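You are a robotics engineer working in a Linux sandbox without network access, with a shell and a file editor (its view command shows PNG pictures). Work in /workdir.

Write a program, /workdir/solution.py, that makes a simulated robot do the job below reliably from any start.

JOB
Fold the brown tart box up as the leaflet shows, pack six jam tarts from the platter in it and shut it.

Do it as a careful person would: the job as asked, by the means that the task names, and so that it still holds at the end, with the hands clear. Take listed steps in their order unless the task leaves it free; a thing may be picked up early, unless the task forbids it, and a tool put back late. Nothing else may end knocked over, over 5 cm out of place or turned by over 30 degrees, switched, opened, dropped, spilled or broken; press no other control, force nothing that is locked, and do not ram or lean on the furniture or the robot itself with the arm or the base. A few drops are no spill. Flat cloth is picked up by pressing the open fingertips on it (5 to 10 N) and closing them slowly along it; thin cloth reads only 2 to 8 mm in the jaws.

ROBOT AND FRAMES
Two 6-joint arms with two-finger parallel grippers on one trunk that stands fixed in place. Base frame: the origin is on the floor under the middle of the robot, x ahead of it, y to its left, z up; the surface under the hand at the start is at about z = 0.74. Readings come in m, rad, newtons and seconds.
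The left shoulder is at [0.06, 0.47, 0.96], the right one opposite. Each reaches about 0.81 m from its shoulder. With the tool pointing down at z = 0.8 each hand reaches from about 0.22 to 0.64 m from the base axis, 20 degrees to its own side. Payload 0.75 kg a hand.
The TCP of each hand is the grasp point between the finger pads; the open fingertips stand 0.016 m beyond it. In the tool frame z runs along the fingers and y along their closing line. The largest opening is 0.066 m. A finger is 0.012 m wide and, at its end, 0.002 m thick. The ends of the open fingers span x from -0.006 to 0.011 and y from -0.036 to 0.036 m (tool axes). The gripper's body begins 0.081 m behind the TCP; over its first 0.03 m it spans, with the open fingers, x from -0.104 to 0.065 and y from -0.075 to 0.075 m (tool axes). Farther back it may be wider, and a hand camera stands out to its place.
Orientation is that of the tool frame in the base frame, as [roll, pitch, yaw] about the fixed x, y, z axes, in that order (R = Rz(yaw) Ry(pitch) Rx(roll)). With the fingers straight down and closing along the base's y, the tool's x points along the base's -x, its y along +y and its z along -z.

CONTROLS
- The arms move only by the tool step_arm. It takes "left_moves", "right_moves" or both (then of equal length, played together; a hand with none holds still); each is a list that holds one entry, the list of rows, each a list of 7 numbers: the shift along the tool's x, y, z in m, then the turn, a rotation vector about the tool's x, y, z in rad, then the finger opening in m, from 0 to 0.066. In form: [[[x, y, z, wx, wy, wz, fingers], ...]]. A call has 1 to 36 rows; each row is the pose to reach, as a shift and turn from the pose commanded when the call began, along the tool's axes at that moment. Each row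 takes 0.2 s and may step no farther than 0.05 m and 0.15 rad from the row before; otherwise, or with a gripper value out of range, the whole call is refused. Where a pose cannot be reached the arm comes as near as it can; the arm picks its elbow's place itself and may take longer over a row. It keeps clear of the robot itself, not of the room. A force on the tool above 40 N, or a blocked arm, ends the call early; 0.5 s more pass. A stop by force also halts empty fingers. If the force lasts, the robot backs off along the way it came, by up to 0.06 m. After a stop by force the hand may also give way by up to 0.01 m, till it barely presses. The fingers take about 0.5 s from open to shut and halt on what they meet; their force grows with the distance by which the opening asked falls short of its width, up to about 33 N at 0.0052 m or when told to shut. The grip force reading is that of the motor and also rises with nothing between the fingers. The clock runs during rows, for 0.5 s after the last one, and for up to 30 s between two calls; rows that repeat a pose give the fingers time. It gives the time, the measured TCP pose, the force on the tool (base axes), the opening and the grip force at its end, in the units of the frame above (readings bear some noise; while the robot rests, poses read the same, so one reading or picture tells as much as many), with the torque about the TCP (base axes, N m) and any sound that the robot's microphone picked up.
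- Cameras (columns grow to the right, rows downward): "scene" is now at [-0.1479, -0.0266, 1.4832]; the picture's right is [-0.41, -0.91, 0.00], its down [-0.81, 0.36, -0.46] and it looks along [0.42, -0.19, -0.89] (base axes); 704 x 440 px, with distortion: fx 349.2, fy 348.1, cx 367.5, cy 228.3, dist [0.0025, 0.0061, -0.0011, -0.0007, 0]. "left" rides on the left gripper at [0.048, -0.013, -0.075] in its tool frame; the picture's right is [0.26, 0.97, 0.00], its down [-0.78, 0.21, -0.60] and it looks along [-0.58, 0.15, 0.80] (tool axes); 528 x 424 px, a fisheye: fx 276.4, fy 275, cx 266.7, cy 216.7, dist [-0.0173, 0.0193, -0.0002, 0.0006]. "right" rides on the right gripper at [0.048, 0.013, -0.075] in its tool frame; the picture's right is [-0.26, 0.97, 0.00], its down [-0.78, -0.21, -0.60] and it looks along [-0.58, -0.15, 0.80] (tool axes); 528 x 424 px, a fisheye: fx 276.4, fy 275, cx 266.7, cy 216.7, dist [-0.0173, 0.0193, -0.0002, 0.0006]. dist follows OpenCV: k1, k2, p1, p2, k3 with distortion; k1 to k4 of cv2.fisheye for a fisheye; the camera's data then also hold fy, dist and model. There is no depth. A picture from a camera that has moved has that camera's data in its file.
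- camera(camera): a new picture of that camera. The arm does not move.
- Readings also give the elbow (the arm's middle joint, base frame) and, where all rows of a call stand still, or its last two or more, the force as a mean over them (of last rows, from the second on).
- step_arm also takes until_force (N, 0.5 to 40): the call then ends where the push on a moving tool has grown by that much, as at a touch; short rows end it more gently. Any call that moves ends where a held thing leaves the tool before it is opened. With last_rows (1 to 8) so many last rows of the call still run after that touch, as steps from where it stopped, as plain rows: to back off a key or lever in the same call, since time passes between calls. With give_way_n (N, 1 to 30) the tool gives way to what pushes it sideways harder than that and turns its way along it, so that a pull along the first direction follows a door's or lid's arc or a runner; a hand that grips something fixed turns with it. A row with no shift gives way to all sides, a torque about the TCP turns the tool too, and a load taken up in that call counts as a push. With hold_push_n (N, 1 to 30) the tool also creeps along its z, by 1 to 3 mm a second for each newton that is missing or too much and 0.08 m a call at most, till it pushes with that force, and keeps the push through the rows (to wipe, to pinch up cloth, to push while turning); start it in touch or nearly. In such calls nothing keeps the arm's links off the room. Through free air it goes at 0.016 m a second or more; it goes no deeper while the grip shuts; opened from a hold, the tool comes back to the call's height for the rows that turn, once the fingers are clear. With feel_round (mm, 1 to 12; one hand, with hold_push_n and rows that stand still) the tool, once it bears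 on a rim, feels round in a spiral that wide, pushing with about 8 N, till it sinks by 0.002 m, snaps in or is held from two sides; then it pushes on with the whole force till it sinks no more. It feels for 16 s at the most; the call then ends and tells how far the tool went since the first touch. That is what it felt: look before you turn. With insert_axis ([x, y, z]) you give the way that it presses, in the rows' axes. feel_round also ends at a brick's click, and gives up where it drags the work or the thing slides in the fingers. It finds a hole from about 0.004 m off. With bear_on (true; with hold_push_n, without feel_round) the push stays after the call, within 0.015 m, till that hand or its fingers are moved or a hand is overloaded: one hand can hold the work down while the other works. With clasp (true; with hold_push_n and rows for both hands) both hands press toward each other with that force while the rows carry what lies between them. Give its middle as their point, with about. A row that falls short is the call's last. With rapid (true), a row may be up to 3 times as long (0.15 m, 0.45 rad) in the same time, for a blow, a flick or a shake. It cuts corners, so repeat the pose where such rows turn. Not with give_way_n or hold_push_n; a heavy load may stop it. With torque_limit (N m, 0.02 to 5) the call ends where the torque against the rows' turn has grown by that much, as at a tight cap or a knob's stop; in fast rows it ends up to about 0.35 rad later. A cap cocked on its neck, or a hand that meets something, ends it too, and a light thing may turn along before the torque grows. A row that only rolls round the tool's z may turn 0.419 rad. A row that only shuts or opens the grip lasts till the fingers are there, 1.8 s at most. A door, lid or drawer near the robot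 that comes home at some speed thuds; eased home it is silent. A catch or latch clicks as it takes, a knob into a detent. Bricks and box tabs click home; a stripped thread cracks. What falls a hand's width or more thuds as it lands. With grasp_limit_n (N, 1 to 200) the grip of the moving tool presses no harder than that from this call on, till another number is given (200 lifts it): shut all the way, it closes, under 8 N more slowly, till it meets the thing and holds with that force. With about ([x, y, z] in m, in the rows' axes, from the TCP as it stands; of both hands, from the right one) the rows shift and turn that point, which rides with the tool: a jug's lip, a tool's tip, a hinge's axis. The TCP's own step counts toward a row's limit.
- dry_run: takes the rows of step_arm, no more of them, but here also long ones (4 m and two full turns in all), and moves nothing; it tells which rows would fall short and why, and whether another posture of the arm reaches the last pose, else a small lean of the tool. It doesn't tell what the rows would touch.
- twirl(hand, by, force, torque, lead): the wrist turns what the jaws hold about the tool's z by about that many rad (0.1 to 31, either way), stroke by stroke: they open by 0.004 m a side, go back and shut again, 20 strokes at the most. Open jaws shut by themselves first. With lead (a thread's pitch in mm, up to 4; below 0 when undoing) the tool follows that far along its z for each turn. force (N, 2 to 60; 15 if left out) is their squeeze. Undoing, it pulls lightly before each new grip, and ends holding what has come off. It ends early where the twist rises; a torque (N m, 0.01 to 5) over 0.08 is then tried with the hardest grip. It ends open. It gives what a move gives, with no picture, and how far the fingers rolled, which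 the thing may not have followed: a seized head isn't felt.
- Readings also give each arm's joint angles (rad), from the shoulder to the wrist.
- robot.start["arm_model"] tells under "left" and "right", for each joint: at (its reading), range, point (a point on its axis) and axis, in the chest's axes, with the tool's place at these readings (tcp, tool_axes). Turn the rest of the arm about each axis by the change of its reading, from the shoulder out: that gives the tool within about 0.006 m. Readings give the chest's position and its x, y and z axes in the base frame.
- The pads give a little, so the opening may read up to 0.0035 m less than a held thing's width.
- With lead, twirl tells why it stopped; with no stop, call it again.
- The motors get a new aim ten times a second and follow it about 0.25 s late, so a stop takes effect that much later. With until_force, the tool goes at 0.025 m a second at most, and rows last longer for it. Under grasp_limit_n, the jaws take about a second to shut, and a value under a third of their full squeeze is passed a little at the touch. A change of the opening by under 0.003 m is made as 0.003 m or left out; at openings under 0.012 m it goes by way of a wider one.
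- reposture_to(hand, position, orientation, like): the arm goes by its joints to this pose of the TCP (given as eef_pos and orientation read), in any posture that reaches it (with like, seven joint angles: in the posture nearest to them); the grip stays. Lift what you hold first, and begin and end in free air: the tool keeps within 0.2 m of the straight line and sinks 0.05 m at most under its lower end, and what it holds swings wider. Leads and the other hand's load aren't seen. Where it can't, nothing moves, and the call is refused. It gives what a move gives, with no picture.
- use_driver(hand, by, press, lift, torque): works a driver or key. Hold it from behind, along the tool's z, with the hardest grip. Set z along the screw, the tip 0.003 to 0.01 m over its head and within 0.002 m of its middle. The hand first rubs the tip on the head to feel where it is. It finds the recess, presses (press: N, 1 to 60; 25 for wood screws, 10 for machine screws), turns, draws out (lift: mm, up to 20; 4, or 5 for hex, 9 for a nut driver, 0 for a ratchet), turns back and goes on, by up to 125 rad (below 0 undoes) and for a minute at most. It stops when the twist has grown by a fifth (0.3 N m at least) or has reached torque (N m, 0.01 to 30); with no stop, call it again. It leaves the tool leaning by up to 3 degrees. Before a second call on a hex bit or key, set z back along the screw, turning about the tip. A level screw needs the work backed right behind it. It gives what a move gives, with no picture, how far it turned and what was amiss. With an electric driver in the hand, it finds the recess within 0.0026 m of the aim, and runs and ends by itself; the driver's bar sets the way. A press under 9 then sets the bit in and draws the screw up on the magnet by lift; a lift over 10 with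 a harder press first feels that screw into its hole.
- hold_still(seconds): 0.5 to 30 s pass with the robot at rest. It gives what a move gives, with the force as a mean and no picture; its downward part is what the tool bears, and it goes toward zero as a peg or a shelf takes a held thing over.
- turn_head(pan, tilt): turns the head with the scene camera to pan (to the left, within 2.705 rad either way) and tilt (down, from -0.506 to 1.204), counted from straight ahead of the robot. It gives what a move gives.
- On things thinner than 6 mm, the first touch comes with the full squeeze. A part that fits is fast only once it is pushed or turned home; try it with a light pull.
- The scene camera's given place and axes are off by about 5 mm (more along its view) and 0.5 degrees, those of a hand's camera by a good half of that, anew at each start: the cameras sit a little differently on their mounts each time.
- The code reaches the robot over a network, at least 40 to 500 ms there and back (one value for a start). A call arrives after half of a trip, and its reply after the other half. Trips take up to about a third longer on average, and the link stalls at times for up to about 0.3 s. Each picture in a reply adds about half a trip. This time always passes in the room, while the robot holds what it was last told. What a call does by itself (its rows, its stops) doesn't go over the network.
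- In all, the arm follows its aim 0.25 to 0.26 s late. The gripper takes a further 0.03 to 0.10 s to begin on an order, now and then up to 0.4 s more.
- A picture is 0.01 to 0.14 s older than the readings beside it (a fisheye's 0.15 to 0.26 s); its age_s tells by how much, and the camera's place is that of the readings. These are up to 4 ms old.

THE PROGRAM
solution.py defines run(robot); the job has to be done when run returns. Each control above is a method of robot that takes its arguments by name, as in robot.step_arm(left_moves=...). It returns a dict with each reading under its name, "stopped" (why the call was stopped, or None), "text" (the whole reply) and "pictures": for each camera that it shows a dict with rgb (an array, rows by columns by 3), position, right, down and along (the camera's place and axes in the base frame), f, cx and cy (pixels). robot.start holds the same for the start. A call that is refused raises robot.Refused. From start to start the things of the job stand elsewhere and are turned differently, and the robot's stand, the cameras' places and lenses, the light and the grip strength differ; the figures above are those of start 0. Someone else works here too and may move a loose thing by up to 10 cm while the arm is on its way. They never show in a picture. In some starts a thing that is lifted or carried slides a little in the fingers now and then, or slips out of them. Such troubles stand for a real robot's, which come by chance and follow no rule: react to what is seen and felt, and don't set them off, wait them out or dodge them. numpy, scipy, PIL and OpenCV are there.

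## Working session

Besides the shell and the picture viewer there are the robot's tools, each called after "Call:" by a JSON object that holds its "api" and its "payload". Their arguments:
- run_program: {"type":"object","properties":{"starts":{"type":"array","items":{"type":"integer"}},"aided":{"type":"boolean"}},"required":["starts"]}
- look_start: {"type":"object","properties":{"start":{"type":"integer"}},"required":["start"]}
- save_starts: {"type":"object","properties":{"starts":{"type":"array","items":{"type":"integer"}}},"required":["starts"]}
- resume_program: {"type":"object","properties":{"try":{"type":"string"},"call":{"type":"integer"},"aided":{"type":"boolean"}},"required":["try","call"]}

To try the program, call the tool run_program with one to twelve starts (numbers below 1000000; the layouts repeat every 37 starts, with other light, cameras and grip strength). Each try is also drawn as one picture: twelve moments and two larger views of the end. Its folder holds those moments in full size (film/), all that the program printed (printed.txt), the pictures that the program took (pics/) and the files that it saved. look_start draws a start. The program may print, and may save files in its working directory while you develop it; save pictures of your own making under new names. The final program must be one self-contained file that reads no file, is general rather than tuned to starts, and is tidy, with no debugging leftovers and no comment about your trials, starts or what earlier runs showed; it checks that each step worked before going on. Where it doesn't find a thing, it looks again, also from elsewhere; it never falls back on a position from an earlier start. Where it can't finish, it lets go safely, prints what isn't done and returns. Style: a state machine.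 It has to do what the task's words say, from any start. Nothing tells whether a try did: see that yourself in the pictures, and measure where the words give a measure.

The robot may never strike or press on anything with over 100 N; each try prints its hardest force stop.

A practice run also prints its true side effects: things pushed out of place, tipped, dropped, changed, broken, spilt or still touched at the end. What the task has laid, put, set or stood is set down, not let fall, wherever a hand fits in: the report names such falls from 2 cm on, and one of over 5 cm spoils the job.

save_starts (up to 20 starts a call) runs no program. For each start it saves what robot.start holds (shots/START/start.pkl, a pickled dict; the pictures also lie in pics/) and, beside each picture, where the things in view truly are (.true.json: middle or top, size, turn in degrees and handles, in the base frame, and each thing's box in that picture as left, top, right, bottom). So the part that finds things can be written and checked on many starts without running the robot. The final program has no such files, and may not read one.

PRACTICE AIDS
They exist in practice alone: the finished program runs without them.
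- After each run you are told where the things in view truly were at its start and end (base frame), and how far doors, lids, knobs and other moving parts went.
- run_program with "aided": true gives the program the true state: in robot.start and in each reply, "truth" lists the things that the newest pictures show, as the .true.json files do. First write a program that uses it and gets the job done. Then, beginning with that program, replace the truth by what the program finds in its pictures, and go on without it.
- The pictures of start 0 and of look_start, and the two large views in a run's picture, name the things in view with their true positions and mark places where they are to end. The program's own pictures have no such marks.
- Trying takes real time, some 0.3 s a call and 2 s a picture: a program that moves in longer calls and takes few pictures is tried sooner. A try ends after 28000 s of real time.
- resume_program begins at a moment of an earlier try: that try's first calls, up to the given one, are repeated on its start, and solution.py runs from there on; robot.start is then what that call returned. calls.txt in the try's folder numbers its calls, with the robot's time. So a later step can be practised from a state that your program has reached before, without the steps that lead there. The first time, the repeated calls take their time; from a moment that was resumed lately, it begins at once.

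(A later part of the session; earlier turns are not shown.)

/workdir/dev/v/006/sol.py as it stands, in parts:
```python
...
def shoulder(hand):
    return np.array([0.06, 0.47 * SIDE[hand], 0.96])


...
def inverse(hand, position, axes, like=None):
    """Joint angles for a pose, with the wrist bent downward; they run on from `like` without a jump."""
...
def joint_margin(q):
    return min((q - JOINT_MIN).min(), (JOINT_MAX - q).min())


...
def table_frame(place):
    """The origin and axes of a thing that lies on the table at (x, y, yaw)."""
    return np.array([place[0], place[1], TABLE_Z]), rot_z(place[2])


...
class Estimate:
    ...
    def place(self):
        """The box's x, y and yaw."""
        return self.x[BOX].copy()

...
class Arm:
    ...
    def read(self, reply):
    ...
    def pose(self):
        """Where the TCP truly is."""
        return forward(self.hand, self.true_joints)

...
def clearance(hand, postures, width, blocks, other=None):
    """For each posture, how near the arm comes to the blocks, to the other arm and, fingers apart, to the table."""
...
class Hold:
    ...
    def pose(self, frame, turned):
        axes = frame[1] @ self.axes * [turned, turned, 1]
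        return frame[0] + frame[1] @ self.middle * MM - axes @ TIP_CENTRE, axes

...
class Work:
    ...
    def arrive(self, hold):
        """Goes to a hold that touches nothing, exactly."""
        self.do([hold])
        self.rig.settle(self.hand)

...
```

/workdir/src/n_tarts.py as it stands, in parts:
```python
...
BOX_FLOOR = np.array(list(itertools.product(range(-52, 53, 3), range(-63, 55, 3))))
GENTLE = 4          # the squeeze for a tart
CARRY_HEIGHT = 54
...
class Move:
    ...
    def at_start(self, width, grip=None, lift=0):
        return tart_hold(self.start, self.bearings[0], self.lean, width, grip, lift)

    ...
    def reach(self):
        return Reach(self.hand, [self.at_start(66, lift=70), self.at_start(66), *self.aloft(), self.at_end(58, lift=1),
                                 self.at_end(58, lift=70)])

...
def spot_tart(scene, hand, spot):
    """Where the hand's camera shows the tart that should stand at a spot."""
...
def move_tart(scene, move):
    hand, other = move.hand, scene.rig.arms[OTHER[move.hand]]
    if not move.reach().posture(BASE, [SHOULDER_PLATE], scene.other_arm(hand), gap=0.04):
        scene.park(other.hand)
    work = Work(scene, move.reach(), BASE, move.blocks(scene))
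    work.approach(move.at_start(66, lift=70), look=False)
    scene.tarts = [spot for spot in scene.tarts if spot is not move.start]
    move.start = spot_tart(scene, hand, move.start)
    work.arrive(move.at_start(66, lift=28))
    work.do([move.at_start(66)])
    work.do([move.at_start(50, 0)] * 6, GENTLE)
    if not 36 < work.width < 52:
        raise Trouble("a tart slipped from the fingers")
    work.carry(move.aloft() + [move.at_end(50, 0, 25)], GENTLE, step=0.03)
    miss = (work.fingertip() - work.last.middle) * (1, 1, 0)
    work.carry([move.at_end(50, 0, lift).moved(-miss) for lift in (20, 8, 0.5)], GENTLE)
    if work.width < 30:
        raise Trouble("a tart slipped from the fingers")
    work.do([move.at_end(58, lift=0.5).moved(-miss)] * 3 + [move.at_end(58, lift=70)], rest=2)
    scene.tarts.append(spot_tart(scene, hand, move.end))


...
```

Call:
{"api": "run_program", "payload": {"starts": [3,9,35,23], "aided": true}}

```text
start 3: the program ran to its end; ended at 289 s after 225 calls; force stops 0; side effects: none; picture: runs/142_start3/film.png
truly, at the start (base frame, m): brown tart box middle [0.439, -0.214, 0.742], turned 173.0 degrees; jam tart middle [0.573, 0.11, 0.761], turned 18.0 degrees; brown tart box inside top [0.438, -0.215, 0.743], turned 173.0 degrees; jam tart middle [0.577, 0.196, 0.761], turned 42.0 degrees; jam tart middle [0.566, 0.018, 0.761], turned 32.0 degrees; jam tart middle [0.491, 0.204, 0.761], turned 78.0 degrees; jam tart middle [0.486, 0.11, 0.761], turned 1.0 degrees; jam tart middle [0.483, 0.027, 0.761], turned 43.0 degrees; brown tart box front wall middle [0.454, -0.091, 0.742], turned to -0.1 degrees (shut 90.0, open 0.0); brown tart box right front ear middle [0.338, -0.074, 0.742], turned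 to 0.0 degrees (shut 90.0, open 0.0); brown tart box wall top middle [0.458, -0.067, 0.742], turned to -0.0 degrees (shut 90.0, open 0.0); brown tart box right side middle [0.321, -0.198, 0.742], turned to 0.0 degrees (shut 90.0, open 0.0); brown tart box inner wall middle [0.461, -0.042, 0.742], turned to -0.0 degrees (shut 90.0, open 0.0); brown tart box left front ear middle [0.572, -0.104, 0.742], turned to 0.0 degrees (shut 90.0, open 0.0); brown tart box left side middle [0.556, -0.229, 0.742], turned to 0.0 degrees (shut 90.0, open 0.0); platter middle [0.529, 0.111, 0.745], turned -3.0 degrees
truly, at the end (base frame, m): brown tart box middle [0.439, -0.214, 0.742], turned 173.0 degrees; jam tart middle [0.48, 0.021, 0.761], turned 43.0 degrees; brown tart box inside top [0.438, -0.215, 0.743], turned 173.0 degrees; jam tart middle [0.582, 0.199, 0.761], turned 41.0 degrees; jam tart middle [0.565, 0.022, 0.761], turned 32.0 degrees; jam tart middle [0.493, 0.204, 0.761], turned 78.0 degrees; jam tart middle [0.489, 0.106, 0.761], turned 1.0 degrees; jam tart middle [0.574, 0.107, 0.761], turned 18.0 degrees; platter middle [0.529, 0.111, 0.745], turned -3.0 degrees; brown tart box inner wall middle [0.461, -0.042, 0.742], turned to -0.0 degrees (shut 90.0, open 0.0); brown tart box wall top middle [0.458, -0.067, 0.742], turned to -0.0 degrees (shut 90.0, open 0.0); brown tart box left front ear middle [0.572, -0.104, 0.742], turned to 0.0 degrees (shut 90.0, open 0.0); brown tart box front wall middle [0.454, -0.091, 0.742], turned to -0.1 degrees (shut 90.0, open 0.0); brown tart box right front ear middle [0.338, -0.074, 0.742], turned to 0.0 degrees (shut 90.0, open 0.0); brown tart box right lid wing middle [0.299, -0.442, 0.741], turned to 0.0 degrees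 (shut 90.0, open 0.0); brown tart box lid middle [0.408, -0.453, 0.741], turned to 0.0 degrees (shut 90.0, open 0.0)
truly, parts that move: brown tart box front wall turns from 90 (shut) to 0 (open) degrees: -0.1 at the start, -0.1 to -0.1 on the way, -0.1 at the end; brown tart box right front ear turns from 90 (shut) to 0 (open) degrees: 0 at the start, 0 to 0 on the way, 0 at the end; brown tart box wall top turns from 90 (shut) to 0 (open) degrees: -0 at the start, -0 to -0 on the way, -0 at the end; brown tart box right side turns from 90 (shut) to 0 (open) degrees: 0 at the start, 0 to 0 on the way, 0 at the end; brown tart box inner wall turns from 90 (shut) to 0 (open) degrees: -0 at the start, -0 to -0 on the way, -0 at the end; brown tart box left front ear turns from 90 (shut) to 0 (open) degrees: 0 at the start, 0 to 0 on the way, 0 at the end; brown tart box left side turns from 90 (shut) to 0 (open) degrees: 0 at the start, 0 to 0 on the way, 0 at the end; brown tart box back wall turns from 90 (shut) to 0 (open) degrees: 0 at the start, 0 to 0 on the way, 0 at the end

start 9: the program ran to its end; ended at 261 s after 235 calls; force stops 0; side effects: none; picture: runs/142_start9/film.png
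truly, at the start (base frame, m): brown tart box middle [0.449, -0.116, 0.741], turned -163.0 degrees; jam tart middle [0.547, 0.129, 0.761], turned -123.0 degrees; brown tart box inside top [0.45, -0.118, 0.743], turned -163.0 degrees; jam tart middle [0.633, 0.144, 0.761], turned -87.0 degrees; jam tart middle [0.613, 0.236, 0.761], turned -163.0 degrees; jam tart middle [0.594, 0.317, 0.761], turned -121.0 degrees; jam tart middle [0.528, 0.214, 0.761], turned -147.0 degrees; jam tart middle [0.512, 0.304, 0.761], turned -133.0 degrees; platter middle [0.572, 0.224, 0.745], turned -168.0 degrees; brown tart box right front ear middle [0.3, -0.031, 0.741], turned to 0.0 degrees (shut 90.0, open 0.0); brown tart box right side middle [0.336, -0.151, 0.741], turned to 0.0 degrees (shut 90.0, open 0.0); brown tart box front wall middle [0.413, 0.002, 0.741], turned to -0.0 degrees (shut 90.0, open 0.0); brown tart box wall top middle [0.406, 0.025, 0.741], turned to 0.0 degrees (shut 90.0, open 0.0); brown tart box inner wall middle [0.398, 0.049, 0.741], turned to 0.0 degrees (shut 90.0, open 0.0); brown tart box right back ear middle [0.372, -0.268, 0.741], turned to 0.0 degrees (shut 90.0, open 0.0); brown tart box back wall middle [0.485, -0.234, 0.741], turned to -0.0 degrees (shut 90.0, open 0.0)
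truly, at the end (base frame, m): brown tart box middle [0.449, -0.116, 0.741], turned -163.0 degrees; jam tart middle [0.636, 0.143, 0.761], turned -87.0 degrees; brown tart box inside top [0.45, -0.118, 0.743], turned -163.0 degrees; jam tart middle [0.593, 0.317, 0.761], turned -120.0 degrees; jam tart middle [0.616, 0.231, 0.761], turned -164.0 degrees; jam tart middle [0.535, 0.213, 0.761], turned -149.0 degrees; jam tart middle [0.515, 0.299, 0.761], turned -134.0 degrees; jam tart middle [0.546, 0.132, 0.761], turned -123.0 degrees; platter middle [0.572, 0.224, 0.745], turned -168.0 degrees; brown tart box left front ear middle [0.525, 0.038, 0.741], turned to 0.0 degrees (shut 90.0, open 0.0); brown tart box inner wall middle [0.398, 0.049, 0.741], turned to 0.0 degrees (shut 90.0, open 0.0); brown tart box wall top middle [0.406, 0.025, 0.741], turned to 0.0 degrees (shut 90.0, open 0.0); brown tart box front wall middle [0.413, 0.002, 0.741], turned to -0.0 degrees (shut 90.0, open 0.0); brown tart box left side middle [0.562, -0.082, 0.741], turned to 0.0 degrees (shut 90.0, open 0.0); brown tart box right front ear middle [0.3, -0.031, 0.741], turned to 0.0 degrees (shut 90.0, open 0.0); brown tart box right lid wing middle [0.417, -0.382, 0.741], turned to 0.0 degrees (shut 90.0, open 0.0)
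truly, parts that move: brown tart box right front ear turns from 90 (shut) to 0 (open) degrees: 0 at the start, 0 to 0 on the way, 0 at the end; brown tart box right side turns from 90 (shut) to 0 (open) degrees: 0 at the start, 0 to 0 on the way, 0 at the end; brown tart box front wall turns from 90 (shut) to 0 (open) degrees: -0 at the start, -0 to -0 on the way, -0 at the end; brown tart box wall top turns from 90 (shut) to 0 (open) degrees: 0 at the start, 0 to 0 on the way, 0 at the end; brown tart box inner wall turns from 90 (shut) to 0 (open) degrees: 0 at the start, 0 to 0 on the way, 0 at the end; brown tart box right back ear turns from 90 (shut) to 0 (open) degrees: 0 at the start, 0 to 0 on the way, 0 at the end; brown tart box back wall turns from 90 (shut) to 0 (open) degrees: -0 at the start, -0 to -0 on the way, -0 at the end; brown tart box left front ear turns from 90 (shut) to 0 (open) degrees: 0 at the start, 0 to 0 on the way, 0 at the end

start 35: the program ran to its end; ended at 277 s after 230 calls; force stops 0; side effects: none; picture: runs/142_start35/film.png
truly, at the start (base frame, m): brown tart box middle [0.487, -0.226, 0.741], turned 163.0 degrees; jam tart middle [0.531, 0.173, 0.761], turned 151.0 degrees; brown tart box inside top [0.486, -0.227, 0.743], turned 163.0 degrees; jam tart middle [0.465, 0.117, 0.761], turned 174.0 degrees; jam tart middle [0.603, 0.229, 0.761], turned 164.0 degrees; jam tart middle [0.518, 0.048, 0.761], turned -149.0 degrees; jam tart middle [0.59, 0.108, 0.761], turned 134.0 degrees; jam tart middle [0.653, 0.163, 0.761], turned 176.0 degrees; brown tart box right side middle [0.374, -0.192, 0.741], turned to 0.0 degrees (shut 90.0, open 0.0); platter middle [0.56, 0.139, 0.745], turned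 130.0 degrees; brown tart box right front ear middle [0.41, -0.072, 0.741], turned to 0.0 degrees (shut 90.0, open 0.0); brown tart box right back ear middle [0.338, -0.309, 0.741], turned to 0.0 degrees (shut 90.0, open 0.0); brown tart box front wall middle [0.523, -0.108, 0.741], turned to -0.0 degrees (shut 90.0, open 0.0); brown tart box wall top middle [0.53, -0.084, 0.741], turned to 0.0 degrees (shut 90.0, open 0.0); brown tart box inner wall middle [0.537, -0.061, 0.741], turned to 0.0 degrees (shut 90.0, open 0.0); brown tart box back wall middle [0.451, -0.344, 0.741], turned to -0.0 degrees (shut 90.0, open 0.0)
truly, at the end (base frame, m): brown tart box middle [0.487, -0.226, 0.741], turned 163.0 degrees; jam tart middle [0.52, 0.046, 0.761], turned -149.0 degrees; brown tart box inside top [0.486, -0.227, 0.743], turned 163.0 degrees; jam tart middle [0.591, 0.109, 0.761], turned 135.0 degrees; jam tart middle [0.654, 0.161, 0.761], turned 177.0 degrees; jam tart middle [0.606, 0.232, 0.761], turned 165.0 degrees; jam tart middle [0.533, 0.176, 0.761], turned 151.0 degrees; jam tart middle [0.466, 0.115, 0.761], turned 174.0 degrees; platter middle [0.56, 0.139, 0.745], turned 130.0 degrees; brown tart box inner wall middle [0.537, -0.061, 0.741], turned to 0.0 degrees (shut 90.0, open 0.0); brown tart box wall top middle [0.53, -0.084, 0.741], turned to 0.0 degrees (shut 90.0, open 0.0); brown tart box front wall middle [0.523, -0.108, 0.741], turned to -0.0 degrees (shut 90.0, open 0.0); brown tart box left front ear middle [0.636, -0.14, 0.741], turned to 0.0 degrees (shut 90.0, open 0.0); brown tart box right front ear middle [0.41, -0.072, 0.741], turned to 0.0 degrees (shut 90.0, open 0.0); brown tart box right lid wing middle [0.312, -0.428,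 0.741], turned to 0.0 degrees (shut 90.0, open 0.0); brown tart box lid middle [0.417, -0.457, 0.741], turned to 0.0 degrees (shut 90.0, open 0.0)
truly, parts that move: brown tart box right side turns from 90 (shut) to 0 (open) degrees: 0 at the start, 0 to 0 on the way, 0 at the end; brown tart box right front ear turns from 90 (shut) to 0 (open) degrees: 0 at the start, 0 to 0 on the way, 0 at the end; brown tart box right back ear turns from 90 (shut) to 0 (open) degrees: 0 at the start, 0 to 0 on the way, 0 at the end; brown tart box front wall turns from 90 (shut) to 0 (open) degrees: -0 at the start, -0 to -0 on the way, -0 at the end; brown tart box wall top turns from 90 (shut) to 0 (open) degrees: 0 at the start, 0 to 0 on the way, 0 at the end; brown tart box inner wall turns from 90 (shut) to 0 (open) degrees: 0 at the start, 0 to 0 on the way, 0 at the end; brown tart box back wall turns from 90 (shut) to 0 (open) degrees: -0 at the start, -0 to -0 on the way, -0 at the end; brown tart box right lid wing turns from 90 (shut) to 0 (open) degrees: 0 at the start, 0 to 0 on the way, 0 at the end

start 23: the program ran to its end; ended at 225 s after 202 calls; force stops 0; side effects: none; picture: runs/142_start23/film.png
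truly, at the start (base frame, m): brown tart box middle [0.5, -0.221, 0.741], turned -168.0 degrees; jam tart middle [0.592, 0.145, 0.761], turned -62.0 degrees; brown tart box inside top [0.501, -0.222, 0.743], turned -168.0 degrees; jam tart middle [0.45, 0.276, 0.761], turned -60.0 degrees; jam tart middle [0.62, 0.227, 0.761], turned -26.0 degrees; jam tart middle [0.422, 0.198, 0.761], turned -72.0 degrees; jam tart middle [0.531, 0.254, 0.761], turned -102.0 degrees; jam tart middle [0.509, 0.169, 0.761], turned -85.0 degrees; brown tart box right front ear middle [0.359, -0.122, 0.741], turned to 0.0 degrees (shut 90.0, open 0.0); platter middle [0.521, 0.212, 0.745], turned -107.0 degrees; brown tart box inner wall middle [0.465, -0.052, 0.741], turned to 0.0 degrees (shut 90.0, open 0.0); brown tart box wall top middle [0.47, -0.076, 0.741], turned to 0.0 degrees (shut 90.0, open 0.0); brown tart box front wall middle [0.475, -0.1, 0.741], turned to -0.0 degrees (shut 90.0, open 0.0); brown tart box right side middle [0.385, -0.245, 0.741], turned to 0.0 degrees (shut 90.0, open 0.0); brown tart box left front ear middle [0.59, -0.074, 0.741], turned to 0.0 degrees (shut 90.0, open 0.0)
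truly, at the end (base frame, m): brown tart box middle [0.5, -0.221, 0.741], turned -168.0 degrees; jam tart middle [0.621, 0.23, 0.761], turned -25.0 degrees; brown tart box inside top [0.501, -0.222, 0.743], turned -168.0 degrees; jam tart middle [0.451, 0.279, 0.761], turned -60.0 degrees; jam tart middle [0.423, 0.198, 0.761], turned -72.0 degrees; jam tart middle [0.533, 0.252, 0.761], turned -104.0 degrees; jam tart middle [0.512, 0.164, 0.761], turned -87.0 degrees; jam tart middle [0.598, 0.142, 0.761], turned -64.0 degrees; platter middle [0.521, 0.212, 0.745], turned -107.0 degrees; brown tart box inner wall middle [0.465, -0.052, 0.741], turned to 0.0 degrees (shut 90.0, open 0.0); brown tart box wall top middle [0.47, -0.076, 0.741], turned to 0.0 degrees (shut 90.0, open 0.0); brown tart box left front ear middle [0.59, -0.074, 0.741], turned to 0.0 degrees (shut 90.0, open 0.0); brown tart box front wall middle [0.475, -0.1, 0.741], turned to -0.0 degrees (shut 90.0, open 0.0); brown tart box right front ear middle [0.359, -0.122, 0.741], turned to 0.0 degrees (shut 90.0, open 0.0); brown tart box right lid wing middle [0.444, -0.482, 0.741], turned to 0.0 degrees (shut 90.0, open 0.0); brown tart box right back ear middle [0.41, -0.365, 0.741], turned to 0.0 degrees (shut 90.0, open 0.0)
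truly, parts that move: brown tart box right front ear turns from 90 (shut) to 0 (open) degrees: 0 at the start, 0 to 0 on the way, 0 at the end; brown tart box inner wall turns from 90 (shut) to 0 (open) degrees: 0 at the start, 0 to 0 on the way, 0 at the end; brown tart box wall top turns from 90 (shut) to 0 (open) degrees: 0 at the start, 0 to 0 on the way, 0 at the end; brown tart box front wall turns from 90 (shut) to 0 (open) degrees: -0 at the start, -0 to -0 on the way, -0 at the end; brown tart box right side turns from 90 (shut) to 0 (open) degrees: 0 at the start, 0 to 0 on the way, 0 at the end; brown tart box left front ear turns from 90 (shut) to 0 (open) degrees: 0 at the start, 0 to 0 on the way, 0 at the end; brown tart box right lid wing turns from 90 (shut) to 0 (open) degrees: 0 at the start, 0 to 0 on the way, 0 at the end; brown tart box right back ear turns from 90 (shut) to 0 (open) degrees: 0 at the start, 0 to 0 on the way, 0 at the end
```

```bash
cd /workdir; python - <<'E'
import re,numpy as np,glob
for d in sorted(glob.glob('runs/142_*')):
    print(d);row=None
    for l in open(d+'/log.txt'):
        t=l.split(None,2)[2]
        nums=lambda s:np.array([float(x) for x in re.findall(r'-?\d+\.?\d*',s)])
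        if t.startswith('TART'): 
            if row: print(row)
            row=t.strip()+' ';base=None
        elif row is None: continue
        elif t.startswith('< spot_tart'):
            n=nums(t);base=n[3:6] if base is None else base;row+='see%s '%((n[:2]-n[3:5]).round().astype(int))
        elif t.split()[0] in('before','closed','lifted'): row+=t[0]+str((nums(t)-base).astype(int))+' '
        elif t.startswith('do'):
            m=re.search(r'miss \[(.*?)\] w (\S+)/(\S+) sq (\d+)',t)
            if m[3]=='0': row+='(z%.0f w%s s%s) '%(nums(m[1])[2],m[2],m[4])
        elif t.startswith(('LOW','TROUBLE')): row+=t[:8]+' '
    print(row)
E
```

```text
runs/142_start23
TART 0 lean 10 turned -1 see[-10  10] see[-11  11] b[0 0 0] (z-2 w43.2 s2) c[1 3 0] (z-2 w43.0 s2) l[ 0  2 24] (z-2 w43.0 s2) see[-10  10] 
TART 1 lean 10 turned -1 see[-7 10] see[-8 10] b[0 0 0] (z-1 w44.2 s2) c[0 2 0] (z1 w43.7 s2) l[ 1  0 26] (z0 w43.7 s2) see[-8 10] 
TART 2 lean 10 turned -1 see[-7 14] see[-8 14] b[0 0 0] (z-5 w42.5 s2) c[1 2 0] (z-1 w42.2 s2) l[ 3  1 28] (z-0 w42.2 s2) see[-7 14] 
TART 3 lean 10 turned -1 see[-5 13] see[-5 13] b[0 0 0] (z-5 w38.9 s3) c[1 1 0] (z-1 w39.1 s4) l[ 5 -1 28] (z-5 w39.1 s4) see[-5 13] 
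TART 4 lean 10 turned -1 see[-9 12] see[-10  12] b[0 0 0] (z-5 w39.6 s4) c[1 2 0] (z-2 w39.6 s4) l[ 4  2 27] (z-3 w39.6 s4) see[-9 12] 
TART 5 lean 10 turned -1 see[-6 12] see[-6 12] b[0 0 0] (z-5 w41.5 s3) c[0 1 0] (z-0 w40.3 s2) l[ 3 -2 29] (z-0 w40.3 s3) see[-6 12] 
TART 2 lean 24 turned -1 see[-8 15] see[-9 15] b[0 0 0] (z-4 w42.2 s4) c[1 2 0] (z4 w42.0 s3) l[ 4  1 33] (z-3 w42.0 s3) see[-8 14] 
TART 3 lean 24 turned -1 see[-6 14] see[-7 14] b[0 0 0] (z0 w42.7 s2) c[-1  0  0] (z1 w42.7 s3) l[ 2 -2 26] (z-1 w42.7 s3) see[-6 15] 
TART 4 lean 24 turned -1 see[-10  13] see[-11  12] b[0 0 0] (z-1 w43.9 s2) c[ 0 -3  0] (z0 w43.7 s2) l[-1 -3 25] (z-1 w43.7 s2) see[-10  13] 
TART 5 lean 24 turned -1 see[-7 12] see[-8 12] b[0 0 0] (z-1 w43.0 s3) c[-1 -1  0] (z-2 w43.0 s2) l[ 1 -3 24] (z2 w43.0 s3) see[-7 12] 
runs/142_start3
TART 0 lean 10 turned -1 see[-1  3] see[-1  3] b[0 0 0] (z-3 w41.0 s4) c[-1  0  0] (z0 w41.0 s4) l[ 2 -1 28] (z-1 w41.0 s4) see[0 3] 
TART 1 lean 10 turned -1 see[0 3] see[0 4] b[0 0 0] (z-3 w41.5 s3) c[-1  0  0] (z1 w44.0 s2) l[ 2 -2 29] (z-1 w43.7 s2) see[1 2] 
TART 2 lean 10 turned -1 see[0 3] see[0 3] b[0 0 0] (z-4 w43.0 s2) c[1 1 0] (z0 w42.8 s2) l[ 2  0 29] (z-1 w42.8 s2) see[0 3] 
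TART 3 lean 10 turned -1 see[2 3] see[2 2] b[0 0 0] (z-4 w40.3 s4) c[-1 -1  0] (z3 w40.5 s4) l[ 0 -2 32] (z0 w40.5 s3) see[2 3] 
TART 4 lean 31 turned -1 see[1 3] see[0 4] b[0 0 0] (z-1 w44.2 s3) c[1 2 0] (z-2 w44.2 s2) l[ 0  2 24] (z-1 w44.2 s3) see[1 3] 
TART 5 lean 17 turned -1 see[1 3] see[1 3] b[0 0 0] (z-4 w42.3 s2) c[0 0 0] (z0 w42.3 s2) l[ 2 -1 29] (z0 w42.3 s2) see[1 2] 
TART 0 lean 24 turned -1 see[0 3] see[-2  4] b[0 0 0] (z-3 w42.5 s4) c[1 0 0] (z-2 w42.5 s2) l[ 1  0 27] (z-3 w42.5 s4) see[0 4] 
TART 1 lean 24 turned -1 see[0 3] see[0 4] b[0 0 0] (z-3 w42.0 s3) c[-1 -1  0] (z-1 w42.3 s4) l[ 1 -2 27] (z-1 w42.3 s4) see[0 4] 
TART 2 lean 24 turned -1 see[0 3] see[-1  4] b[0 0 0] (z-3 w43.2 s3) c[1 2 0] (z-1 w43.0 s2) l[ 4  0 27] (z0 w43.0 s3) see[0 3] 
TART 3 lean 24 turned -1 see[1 3] see[1 4] b[0 0 0] (z-3 w41.3 s5) c[-3 -4  0] (z-0 w41.3 s4) l[-2 -5 28] (z-2 w41.3 s5) see[1 3] 
TART 4 lean 31 turned -1 see[1 3] see[1 4] b[0 0 0] (z1 w40.0 s3) c[0 0 0] (z-3 w41.0 s6) l[-2  3 21] (z0 w41.0 s5) see[2 3] 
TART 5 lean 24 turned -1 see[1 3] see[0 3] b[0 0 0] (z-4 w41.0 s3) c[-1 -2  0] (z-1 w41.0 s4) l[-1 -3 27] (z-2 w41.0 s4) see[0 3] 
runs/142_start35
TART 0 lean 10 turned -1 see[2 1] see[1 2] b[0 0 0] (z-3 w42.9 s2) c[0 0 0] (z0 w42.2 s2) l[ 2 -1 28] (z-2 w41.9 s2) see[1 2] 
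TART 1 lean 10 turned -1 see[1 2] see[0 2] b[0 0 0] (z-3 w39.9 s3) c[0 1 0] (z2 w39.9 s3) l[ 2  1 30] (z-0 w39.9 s2) see[1 1] 
TART 2 lean 17 turned -1 see[2 1] see[2 1] b[0 0 0] (z-3 w41.6 s2) c[-2  1  0] (z4 w41.6 s2) l[ 1 -2 31] (z1 w41.6 s2) see[2 2] 
TART 3 lean 10 turned -1 see[1 1] see[0 2] b[0 0 0] (z-3 w41.6 s3) c[1 0 0] (z-1 w41.6 s2) l[ 3 -1 27] (z-1 w41.6 s2) see[1 2] 
TART 4 lean 24 turned -1 see[2 1] see[1 2] b[0 0 0] (z-0 w45.5 s3) c[-1  2  0] (z5 w44.9 s2) l[ 2  1 29] (z5 w44.9 s2) see[2 2] 
TART 5 lean 17 turned -1 see[2 2] see[2 2] b[0 0 0] (z-4 w40.6 s2) c[1 3 0] (z5 w40.6 s2) l[ 5  1 33] (z-2 w40.6 s2) see[2 1] 
TART 0 lean 24 turned -1 see[1 2] see[0 3] b[0 0 0] (z-3 w42.9 s2) c[-2  0  0] (z-2 w43.6 s2) l[ 0 -1 25] (z-2 w42.2 s2) see[2 2] 
TART 1 lean 24 turned -1 see[1 1] see[0 2] b[0 0 0] (z-3 w39.6 s1) c[0 1 0] (z-1 w39.9 s4) l[ 2  0 27] (z-0 w39.9 s4) see[1 1] 
TART 2 lean 24 turned -1 see[2 2] see[2 2] b[0 0 0] (z-3 w43.2 s2) c[3 1 0] (z0 w42.9 s2) l[ 5  0 28] (z-3 w42.9 s2) see[2 2] 
TART 3 lean 24 turned -1 see[1 2] see[0 2] b[0 0 0] (z-4 w42.9 s2) c[1 3 0] (z-2 w42.9 s1) l[ 1  3 26] (z-1 w42.9 s2) see[1 2] 
TART 4 lean 24 turned -1 see[2 2] see[1 2] b[0 0 0] (z-3 w42.6 s3) c[ 0 -1  0] (z4 w42.6 s2) l[ 2 -2 32] (z-3 w42.6 s1) see[2 1] 
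TART 5 lean 24 turned -1 see[2 1] see[1 2] b[0 0 0] (z-3 w38.9 s10) c[-2 -2  0] (z-1 w39.3 s4) l[ 0 -3 27] (z-4 w39.3 s4) see[2 1] 
runs/142_start9
TART 0 lean 10 turned -1 see[-8  6] see[-10   7] b[0 0 0] (z-3 w40.1 s4) c[ 0 -1  0] (z-1 w40.1 s3) l[ 1 -3 28] (z-3 w40.1 s4) see[-8  7] 
TART 1 lean 10 turned -1 see[-9  6] see[-9  6] b[0 0 0] (z-2 w44.8 s2) c[-1 -1  0] (z4 w44.5 s2) l[ 2 -3 30] (z0 w44.3 s2) see[-8  6] 
TART 2 lean 24 turned -1 see[-5  8] see[-6  8] b[0 0 0] (z-4 w39.3 s2) c[1 3 0] (z2 w40.1 s4) l[ 5  1 30] (z1 w40.1 s4) see[-4  7] 
TART 3 lean 10 turned -1 see[-6  6] see[-7  6] b[0 0 0] (z-5 w42.8 s2) c[-1 -1  0] (z-2 w42.8 s2) l[ 4 -3 28] (z-4 w42.8 s2) see[-7  7] 
TART 4 lean 10 turned -1 see[-5  6] see[-5  7] b[0 0 0] (z-4 w40.3 s4) c[0 0 0] (z1 w40.3 s4) l[ 2 -2 29] (z-3 w40.3 s3) see[-4  6] 
TART 5 lean 10 turned -1 see[-6  6] see[-7  6] b[0 0 0] (z-4 w42.8 s2) c[2 3 0] (z-0 w42.6 s2) l[ 4  2 28] (z-0 w42.6 s2) see[-7  6] 
TART 0 lean 24 turned -1 see[-10   8] see[-11   8] b[0 0 0] (z-1 w41.0 s4) c[0 2 0] (z1 w41.0 s4) l[ 0  2 26] (z-1 w41.0 s4) see[-8  7] 
TART 1 lean 24 turned -1 see[-8  6] see[-10   6] b[0 0 0] (z-2 w43.5 s3) c[ 0 -1  0] (z-2 w43.5 s3) l[ 0 -2 25] (z-1 w43.5 s3) see[-9  6] 
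TART 2 lean 24 turned -1 see[-5  6] see[-6  7] b[0 0 0] (z-4 w39.7 s10) c[-2 -3  0] (z0 w40.1 s4) l[ 0 -4 29] (z-1 w40.1 s3) see[-4  7] 
TART 3 lean 24 turned -1 see[-8  7] see[-10   6] b[0 0 0] (z-3 w42.9 s3) c[ 0 -2  0] (z-0 w42.8 s3) l[ 3 -3 28] (z3 w42.8 s2) see[-7  7] 
TART 4 lean 24 turned -1 see[-6  6] see[-6  7] b[0 0 0] (z-4 w38.4 s11) c[1 1 0] (z0 w39.0 s5) l[ 2  2 28] (z-4 w39.0 s5) see[-5  7] 
TART 5 lean 24 turned -1 see[-7  7] see[-8  7] b[0 0 0] (z-2 w43.1 s2) c[-2  0  0] (z-2 w42.9 s3) l[ 1 -3 26] (z-2 w42.9 s2) see[-7  6] 
```

```bash
cd /workdir; python - <<'E'
p='src/n_tarts.py';s=open(p).read()
s=s.replace("GENTLE = 4 ","GENTLE = 3 ")
s=s.replace('''    move.start = spot_tart(scene, hand, move.start)
    work.arrive(move.at_start(66, lift=28))
    work.do([move.at_start(66)])
''','''    move.start = spot_tart(scene, hand, move.start)
    work.arrive(move.at_start(66, lift=28))
    move.start = spot_tart(scene, hand, move.start)
    work.do([move.at_start(66, lift=28), move.at_start(66)])
''')
open(p,'w').write(s)
E
cd t; python maps.py "
show('near',lambda f:side_reaches(-1),12,yaws=(-34,-20,-10));show('far',lambda f:side_reaches(1),12,yaws=(-34,-20,-10))
C={**UP,'far back ear':87,'near back ear':87,'front':15,'inner':57,'back':25}
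for i in (30,13): show('front',lambda f:front_reaches(),i,C,yaws=(-30,-22,-15,-8),xs=np.arange(.34,.5,.015),ys=np.arange(-.28,-.13,.01))
show('front',lambda f:front_reaches(),None,C,yaws=(-30,-22,-15,-8),xs=np.arange(.34,.5,.015),ys=np.arange(-.28,-.13,.01))"
```

```text
near layout 12 cols y -0.1 .. -0.34 yaws (-34, -20, -10)
  0.465 #############  #############  #############  
  0.450 #############  #############  #############  
  0.435 #############  #############  #############  
  0.420 #############  #############  #############  
  0.405 #############  #############  #######111111  
  0.390 #############  #######000000  ######1111111  
  0.375 ######0000000  ######0000000  ######0000000  
  0.360 ######0000000  ######0000000  ######0000000  
  0.345 #######000000  ######0000000  ######0000000  
  0.330 ######0000000  ######0000000  ######0000000  
  0.315 ######0000000  #####00000000  ######0000000  
  0.300 ######0000000  #####00000000  ######0000000  
far layout 12 cols y -0.1 .. -0.34 yaws (-34, -20, -10)
  0.465 #############  #############  #############  
  0.450 #############  #############  #############  
  0.435 #############  #############  #############  
  0.420 #############  #############  #############  
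  0.405 #############  #############  #######...100  
  0.390 #############  #######......  ######....100  
  0.375 ######.......  ######.......  ######.....00  
  0.360 ######.......  ######.......  ######....311  
  0.345 #######......  ######.......  ######....331  
  0.330 ######.......  ######......1  ######....311  
  0.315 ######.......  #####......11  ######....111  
  0.300 ######3333333  #####......11  ######....111  
front layout 30 cols y -0.13 .. -0.28 yaws (-30, -22, -15, -8)
  0.490 ################  ######0#########  ######000#######  ######0000######  
  0.475 ######11########  ######00000#####  ######00000000##  ######0000000000  
  0.460 ######11111#####  #######111111111  #######000000000  #######000000000  
  0.445 #######11111111#  #######111111111  #######111111111  #######000000111  
  0.430 #######111111111  ########11111111  ########11111111  ########11111111  
  0.415 ########11111111  ########11111111  ########11111111  ########11111111  
  0.400 ########11111111  ########11111111  ########11111111  ########11111111  
  0.385 ########11111111  #########1111111  #########1111111  #########1111111  
  0.370 #########1111111  #########1111111  #########1111111  #########1111111  
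  0.355 #########1111111  ##########111111  ##########111111  ##########111111  
  0.340 ##########111111  ##########111111  ##########111111  #########1111111  
front layout 13 cols y -0.13 .. -0.28 yaws (-30, -22, -15, -8)
  0.490 #111111111111111  ####111111111111  ########11111111  ########11111111  
  0.475 ####111111111111  #######111111111  #########1111111  ########11111111  
  0.460 ######1111111111  #########1111111  ########11111111  ########11111111  
  0.445 #########1111111  #########1111111  ########11111111  #######111111111  
  0.430 #########1111111  ########11111111  #######111111111  #######111111111  
  0.415 #########1111111  ########.1111111  #######111111111  #######.11111111  
  0.400 ########11111111  #######111111111  #######1.1111111  #######.11111111  
  0.385 ########..111111  #######11.111111  ######....111111  ######1111111111  
  0.370 #######11..11111  ######11...11111  ######1111111111  ######1111111111  
  0.355 ######111..11111  #####11111111111  ######1111111111  ######1111111111  
  0.340 ######1111111111  #####11111111111  #####11111111111  ######1111111111  
front layout None cols y -0.13 .. -0.28 yaws (-30, -22, -15, -8)
  0.490 2211111111111111  2221111111111111  2222111111111111  0002111111111111  
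  0.475 2222111111111111  2222211111111111  2222211111111111  2222211111111111  
  0.460 2222211111111111  1111221111111111  2222221111111111  2222221111111111  
  0.445 1222221111111111  1111222111111111  2222222111111111  2222221111111111  
  0.430 1122222111111111  1111222.11111111  1222222.11111111  1222222111111111  
  0.415 11222...11111111  11112....1111111  11222...11111111  11112...11111111  
  0.400 111......1111111  1111.....1111111  111......1111111  111111..11111111  
  0.385 1111......111111  1111......111111  1111......111111  1111111111111111  
  0.370 111111111..11111  1111.......11111  1111111111111111  1111111111111111  
  0.355 111111111..11111  1111111111111111  1111111111111111  1111111111111111  
  0.340 1111111111111111  1111111111111111  1111111111111111  1111111111111111  
```

```bash
cd /workdir/t; python ranges.py "
R.clear()
for lean in (-6,-20,-30):
  for side in (69,76):
    def r(f,lean=lean,side=side):
        t=lambda a:side_hold(-1, side, 76, lean, 17).swung((0, FRONT_Y, 1.5), -EX, a)
        return Reach('right',[t(0).opened(24).drawn_back(70),t(0).opened(24),t(31),t(62)])
    R['fc%d %d'%(lean,side)]=r
R['curl']=lambda f:curl_reach()
for y,lean in ((-35,-18),(-60,-25),(-60,-35)):
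    R['fh%d %d'%(y,lean)]=lambda f,y=y,lean=lean:Reach('right',[side_hold(1,78,y,lean,13).opened(26).drawn_back(70),side_hold(1,78,y,lean,13).opened(26),side_hold(1,91,y,lean,13)])
ranges(0,(-.19,-.23,-.27),(-20,-10,0))"; grep -h "break_front_crease\|curl_inner" -A7 ../runs/141_start{3,9,27}/log.txt | grep "fit\|break_front" | cut -c1-200
```

```text
layout 0 [(-0.19, -20), (-0.19, -10), (-0.19, 0), (-0.23, -20), (-0.23, -10), (-0.23, 0), (-0.27, -20), (-0.27, -10), (-0.27, 0)]
fc-6 69         -     -     -   |   -     -   47-49 |   -     -   48-49 |
fc-6 76         -     -     -   |   -     -   40-45 |   -   42-43 40-49 |
fc-20 69        -     -     -   |   -     -     -   | 40-46   -     -   |
fc-20 76        -     -   44-47 |   -     -   46-49 |   -   49-49 48-49 |
fc-30 69        -     -     -   | 41-41   -     -   |   -     -     -   |
fc-30 76        -     -   45-49 |   -     -   46-49 |   -   49-49 46-49 |
curl            -   28-28 29-32 | 30-32 28-36 29-40 | 30-38 28-41 29-44 |
fh-35 -18     28-36 28-35 28-33 | 28-36 28-35 28-33 | 28-36 28-35 28-34 |
fh-60 -25     28-37 28-35 28-33 | 28-38 28-35 28-34 | 28-38 28-35 28-34 |
fh-60 -35     28-38 28-36 28-33 | 28-38 28-36 28-33 | 28-38 28-36 28-34 |
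 284  441.0  > break_front_crease
 287  445.1   fit sr [100.  82.] at [ 456.5 -294.7    0.6] err [ 3.5 -0.7 -0.4]  fs71 ffe61/61 fbe90 ns70/70 nfe66/66 nbe87/87
 288  447.4     do r break_front_crease 1833 miss [-0.8  0.9  0.5] w 23.8/24 sq 0 F [-2. -1.  1.]
 290  455.2     do r break_front_crease 1837 miss [-0.  -0.2  1.3] w 2.0/0 sq 33 F [1. 2. 0.]
 293  457.8   fit sr [99. 87.] at [ 456.2 -296.3    0.5] err [ 3.2 -0.3 -0.5]  fro25/25 fs71 ffe61/61 fbe90 ns68/70 nfe66/66 nbe87/87
 296  463.6   fit sr [85. 92.] at [ 455.5 -295.6    0.5] err [ 2.5  0.4 -0.5]  fro26/25 fs70/65* ffe61/61 fbe90 ns69/70 nfe67/66 nbe87
 306  480.3   fit sr [100.  93.] at [ 454.9 -306.8    1. ] err [2.9 0.2 0. ]  fro16/17 top1/3 inn57/55 fs70/65* ffe61/61 fbe90 ns69/70 nfe66/66 nbe87/87
 309  488.5   fit sr [100.  79.] at [ 455.  -307.5    1.1] err [ 3.  -0.5  0.1]  fro16 inn57 fs70/65 ffe61/61 fbe89/89 ns69/70 nfe66 nbe87/87
 292  421.4  > break_front_crease
 295  425.4   fit sr [100.  84.] at [ 456.7 -296.6    0.5] err [-0.3  1.4  0.5]  fs71 ffe63/63 fbe88 ns73/72 nfe62/64 nbe85/86
 296  427.3     do r break_front_crease 1833 miss [-0.5 -3.  -2.7] w 22.8/24 sq 0 F [-2. -2.  2.]
 298  435.0     do r break_front_crease 1837 miss [1.5 0.1 2.8] w 2.1/0 sq 33 F [ 2.  3. -0.]
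 301  437.4   fit sr [100.  90.] at [ 460.9 -288.9    3.1] err [-1.1  1.1  0.1]  fro7/6 fs71 ffe63/63 fbe88 ns71/72 nfe62/52* nbe85/86
 301  437.4  > break_front_crease
 304  439.6   fit sr [99. 87.] at [ 461.  -289.     3.1] err [-1.   1.   0.1]  fro7/6 fs71 ffe63/63 fbe88 ns71/72 nfe62/52* nbe85/86
 305  441.5     do r break_front_crease 1833 miss [-3.9 -1.7 -0.1] w 23.9/24 sq 0 F [-2. -0.  1.]
 307  449.1     do r break_front_crease 1837 miss [2.  1.3 0.9] w 2.1/0 sq 32 F [ 2.  2. -0.]
 310  451.5   fit sr [100.  83.] at [ 465.5 -281.8    5.5] err [-0.5  2.2  0.5]  fro7/7 fs71 ffe63/63 fbe88 ns71/71 nfe62/51* nbe86/86
 310  451.5  > break_front_crease
 313  453.9   fit sr [100.  85.] at [ 465.9 -281.9    5.5] err [-0.1  2.1  0.5]  fro7/7 fs71 ffe63/63 fbe88 ns71/71 nfe62/51* nbe85/86
 314  455.9     do r break_front_crease 1833 miss [-1.7  1.  -0.6] w 23.9/24 sq 0 F [-2. -1.  2.]
 316  463.5     do r break_front_crease 1837 miss [0.9 0.1 0.1] w 1.9/0 sq 33 F [ 2.  2. -1.]
 319  465.9   fit sr [99. 85.] at [ 467.9 -281.9    6.5] err [-1.1  1.1  0.5]  fro24/24 fs71 ffe63/63 fbe88 ns70/70 nfe62/64 nbe85/86
 322  471.2   fit sr [85. 89.] at [ 467.8 -281.5    6.3] err [-1.2  1.5  0.3]  fro25/24 fs71/65* ffe63/63 fbe88 ns70/70 nfe62/64 nbe86/86
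 332  486.7   fit sr [100.  93.] at [ 470.7 -293.1    7.5] err [-0.3  2.9  0.5]  fro16/17 top1/5 inn57/53 fs71/65* ffe63/63 fbe88 ns70/70 nfe62/64 nbe86/86
 335  499.1   fit sr [100.  98.] at [ 470.4 -294.5    7.5] err [-0.6  1.5  0.5]  fro16/17 top1/5 inn56/53 fs71 ffe63/63 fbe88 ns70/70 nfe62/64 nbe86/86
 255  412.3  > break_front_crease
 259  420.2   fit sr [100.  88.] at [ 469.3 -308.7   -3.9] err [-0.7 -1.7  0.1]  fs70 ffe63/63 fbe89 ns71/70 nfe64/64 nbe88/90
 260  422.7     do r break_front_crease 1833 miss [-1.9  0.2 -0.4] w 22.7/24 sq 0 F [-2. -2.  1.]
 262  430.6     do r break_front_crease 1837 miss [0.7 0.1 1.3] w 2.0/0 sq 33 F [ 3.  2. -1.]
 265  433.1   fit sr [99. 90.] at [ 469.8 -309.5   -3.7] err [-1.2 -1.5 -0.7]  fro24/25 fs70 ffe63/63 fbe89 ns69/70 nfe64/64 nbe88/90
 268  438.9   fit sr [89. 89.] at [ 469.3 -308.7   -3.7] err [-1.7 -0.7 -0.7]  fro25/25 fs70/66 ffe63/63 fbe89 ns70/70 nfe64/64 nbe88
 278  455.4   fit sr [98. 98.] at [ 471.4 -319.5   -2.1] err [-1.6 -0.5 -0.1]  fro17/16 top1/3 inn54/52 fs70/66 ffe63/62 fbe89 ns70/70 nfe64/64 nbe88/89
 281  461.4   fit sr [96. 95.] at [ 471.2 -320.6   -2. ] err [-1.8 -1.6  0. ]  fro17/16 top1/3 inn54/52 fs70 ffe63/62 fbe89 ns70/70 nfe64/64 nbe88/89
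```

```bash
cd /workdir/t; cat > why.py <<'E'
from maps import *
def why(reach,place,B=[SHOULDER_PLATE]):
    f=table_frame((place[0],place[1],place[2]*DEG));hand=reach.hand
    for turned in reach.ways:
        corners=[h.pose(f,turned) for h in reach.holds];q=None;Q=[]
        R=[np.linalg.norm(p-WRIST_TO_TCP*r[:,2]-shoulder(hand)) for p,r in corners]
        for c in corners: q=inverse(hand,*c,q);Q.append(q)
        Q=np.array(Q);W=[h.width*MM for h in reach.holds]
        print(place,'turned',turned,'reach',(np.array(R)*1000).round(),'slack',np.array([joint_margin(q)*100 for q in Q]).round(),'q3',(Q[:,3]*100).round(),'q4',(Q[:,4]*100).round(),'q5',(Q[:,5]*100).round(),'room',*[(clearance(hand,Q,W,[b])*1000).round() for b in B[:3]])
if __name__=='__main__': exec(sys.argv[1])
E
python why.py "
for lean in (-6,-20,-30):
    t=lambda a:side_hold(-1, 70, 84, lean, 17).swung((0, FRONT_Y, 1.5), -EX, a)
    r=Reach('right',[t(0).opened(24).drawn_back(70),t(0).opened(24),t(20),t(40),t(62)]);print(lean)
    for pl in ((.42,-.23,-10),(.38,-.25,-20)): why(r,pl)"
```

```text
-6
(0.42, -0.23, -10) turned 1 reach [372. 382. 454. 525. 593.] slack [ -6.   3. -19. -34. -60.] q3 [-49. -60. -48. -48. -61.] q4 [ 67.  51. 101. 149. 205.] q5 [-311. -302. -324. -339. -365.] room [40. 34. 41. 47. 18.]
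(0.42, -0.23, -10) turned -1 reach [380. 389. 462. 532. 598.] slack [ 90.  71.  54.  29. -14.] q3 [-48. -59. -47. -48. -62.] q4 [ 68.  53. 103. 151. 208.] q5 [  3.  11. -10. -25. -53.] room [ 40.  35.  41.  39. -19.]
(0.38, -0.25, -20) turned 1 reach [373. 377. 453. 527. 596.] slack [ 18.  27.  -3. -21. -47.] q3 [-51. -62. -42. -40. -50.] q4 [ 75.  59. 108. 156. 215.] q5 [-287. -278. -308. -326. -352.] room [36. 12. 25. 37. 18.]
(0.38, -0.25, -20) turned -1 reach [381. 385. 461. 534. 602.] slack [ 90.  71.  54.  28. -18.] q3 [-50. -60. -42. -40. -52.] q4 [ 77.  61. 109. 158. 219.] q5 [ 26.  34.   5. -12. -41.] room [ 36.  12.  25.  38. -19.]
-20
(0.42, -0.23, -10) turned 1 reach [309. 337. 407. 481. 557.] slack [  5.  51. -19. -34. -50.] q3 [ -66. -114.  -50.  -45.  -49.] q4 [ 27.  16.  67. 117. 170.] q5 [-300. -254. -324. -339. -355.] room [27. 34. 40. 48. 43.]
(0.42, -0.23, -10) turned -1 reach [316. 343. 414. 488. 563.] slack [86. 77. 67. 47. 14.] q3 [ -63. -103.  -49.  -44.  -49.] q4 [ 29.  18.  68. 118. 172.] q5 [ 12.  51. -10. -25. -42.] room [27. 34. 40. 48. 20.]
(0.38, -0.25, -20) turned 1 reach [304. 327. 402. 480. 558.] slack [ 48.  79.   2. -19. -38.] q3 [ -84. -122.  -49.  -39.  -40.] q4 [ 39.  28.  73. 122. 177.] q5 [-257. -222. -303. -324. -343.] room [22.  7. 19. 34. 43.]
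(0.38, -0.25, -20) turned -1 reach [312. 335. 410. 487. 565.] slack [84. 78. 68. 47. 14.] q3 [ -80. -114.  -48.  -38.  -40.] q4 [ 41.  29.  75. 124. 179.] q5 [ 54.  85.  11. -10. -29.] room [22.  7. 19. 34. 20.]
-30
(0.42, -0.23, -10) turned 1 reach [270. 310. 374. 449. 529.] slack [ 24.   2. -20. -36. -49.] q3 [-281. -303.  -52.  -42.  -44.] q4 [  8.  19.  41.  93. 147.] q5 [ -92.  -71. -325. -341. -354.] room [19. 34. 41. 47. 54.]
(0.42, -0.23, -10) turned -1 reach [276. 315. 381. 456. 535.] slack [53.  9. 74. 57. 29.] q3 [-252. -296.  -50.  -41.  -43.] q4 [  6.  17.  43.  94. 149.] q5 [194. 238. -11. -27. -40.] room [19. 34. 41. 47. 48.]
(0.38, -0.25, -20) turned 1 reach [258. 296. 366. 445. 528.] slack [ 64.  68.  12. -19. -36.] q3 [-182. -237.  -61.  -39.  -36.] q4 [ 23.  27.  47.  98. 153.] q5 [-163. -111. -293. -324. -341.] room [ 7.  8. 16. 32. 47.]
(0.38, -0.25, -20) turned -1 reach [265. 303. 374. 453. 535.] slack [67. 77. 75. 58. 29.] q3 [-169. -228.  -59.  -38.  -35.] q4 [ 23.  26.  49.  99. 154.] q5 [139. 194.  19. -10. -27.] room [ 7.  7. 16. 32. 47.]
```

```bash
cd /workdir/t; python ranges.py "
R.clear()
for lean in (-10,-14,-18,-24):
  for side in (68,74):
    def r(f,lean=lean,side=side):
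        t=lambda a:side_hold(-1, side, 82, lean, 17).swung((0, FRONT_Y, 1.5), -EX, a)
        return Reach('right',[t(0).opened(24).drawn_back(50),t(0).opened(24),t(31),t(62)])
    R['fc%d %d'%(lean,side)]=r
ranges(None,(-.19,-.23,-.27,-.3),(-20,-10,0))"
```

```text
layout None [(-0.19, -20), (-0.19, -10), (-0.19, 0), (-0.23, -20), (-0.23, -10), (-0.23, 0), (-0.27, -20), (-0.27, -10), (-0.27, 0), (-0.3, -20), (-0.3, -10), (-0.3, 0)]
fc-10 68        -     -     -   |   -     -   48-49 |   -     -   49-49 |   -     -     -   |
fc-10 74        -     -     -   |   -     -   40-48 |   -   44-46 40-49 |   -   44-49 44-49 |
fc-14 68        -     -     -   |   -     -     -   |   -     -     -   |   -     -     -   |
fc-14 74        -     -   40-42 |   -     -   40-49 |   -   44-48 47-49 |   -   45-49 49-49 |
fc-18 68        -     -     -   |   -   41-45   -   | 40-44   -     -   | 40-49   -     -   |
fc-18 74        -     -   41-46 |   -   39-44 47-49 | 38-42 48-49   -   | 38-48   -     -   |
fc-24 68        -     -     -   | 40-41   -     -   | 40-43   -     -   | 40-42   -     -   |
fc-24 74        -     -     -   |   -     -     -   |   -     -   49-49 |   -     -   49-49 |
```

```bash
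cd /workdir/t; python maps.py "
def r(s,lean,side):
    t=lambda a:side_hold(s, side, 82, lean, 17).swung((0, FRONT_Y, 1.5), -EX, a)
    return Reach('right',[t(0).opened(26).drawn_back(50),t(0).opened(26),t(31),t(62)])
class E:
    def __init__(s,R): s.R=R
    def posture(s,*a,**k): return next(filter(None,(r.posture(*a,**k) for r in s.R)),None)
K=dict(yaws=(-24,-18,-12,-6,0),xs=np.arange(.31,.48,.015),ys=np.arange(-.32,-.17,.015),spare=.008)
for side in (72,76):
    N=E([r(-1,l,side) for l in (-8,-14,-20,-26)]);show('near %d'%side,lambda f:[N,curl_reach()],None,**K)
F=E([r(1,l,72) for l in (-25,-35,-45)]);show('far',lambda f:[F,curl_reach()],None,**K)"
```

```text
near 72 layout None cols y -0.185 .. -0.32 yaws (-24, -18, -12, -6, 0)
  0.475 0000000000  0000000000  0000001111  000011111.  0011111...  
  0.460 0000000000  0000000000  0000000000  00001111..  0011111..0  
  0.445 0000000000  0000000000  0000000000  0000000000  011111...0  
  0.430 0000000100  0000000000  0000000000  0000000000  01111...00  
  0.415 0000001100  0000000000  0000000000  0000000000  0000000000  
  0.400 0000001100  0000100000  0010000000  0000000000  0000000000  
  0.385 00000111.0  0000000000  0000000000  0000000000  0000000000  
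  0.370 0000000000  0000000000  0000000000  0000000000  0000000000  
  0.355 0000000000  0000000000  0000000000  0000000000  0000000000  
  0.340 0000000000  0000000000  0000000000  0000000000  0000000000  
  0.325 0000000000  0000000000  0000000000  0000000000  0000000000  
  0.310 0000000000  0000000000  0000000000  0000000000  0000000000  
near 76 layout None cols y -0.185 .. -0.32 yaws (-24, -18, -12, -6, 0)
  0.475 0000000000  0000000001  0000000111  000111111.  1111111...  
  0.460 0000000000  0000000011  0000001111  00001111..  0111111...  
  0.445 0000000000  0000000111  000000111.  0000111...  101111....  
  0.430 0000000000  0000000000  00000111..  0001111...  01111.....  
  0.415 0000000000  0000000000  0000000.0.  000111....  0111......  
  0.400 0000001000  0000000000  0000000000  00111.....  0111.....0  
  0.385 0000011000  0000000000  0000000000  0000000000  0000000000  
  0.370 0000000000  0000000000  0000000000  0000000000  0000000000  
  0.355 0000000000  0000000000  0000000000  0000000000  0000000000  
  0.340 0000000000  0000000000  0000000000  0000000000  0000000000  
  0.325 0000000000  0000000000  0000000000  0000000000  0000000000  
  0.310 0000000000  0000000000  0000000000  0000000000  0000000000  
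far layout None cols y -0.185 .. -0.32 yaws (-24, -18, -12, -6, 0)
  0.475 0000000000  0000000000  0000000000  0000000000  0000000000  
  0.460 0000000000  0000000000  0000000000  0000000000  0000000000  
  0.445 0000000000  0000000000  0000000000  0000000000  0000000000  
  0.430 0000000000  0000000000  0000000000  0000000000  0000000000  
  0.415 0000000000  0000000000  0000000000  0000000000  0000000000  
  0.400 0000000000  0000000000  0000000000  0000000000  000000000.  
  0.385 00000000..  00000000..  00000000..  00000000..  0000000...  
  0.370 0000000...  0000000...  0000000...  000000....  000000....  
  0.355 000001....  00000.....  00000.....  00000.....  00000.....  
  0.340 00011.....  0000......  0000......  0000......  0000......  
  0.325 0011......  001.......  000.......  000.......  000.......  
  0.310 011111111.  011.......  00........  00........  00........  
```

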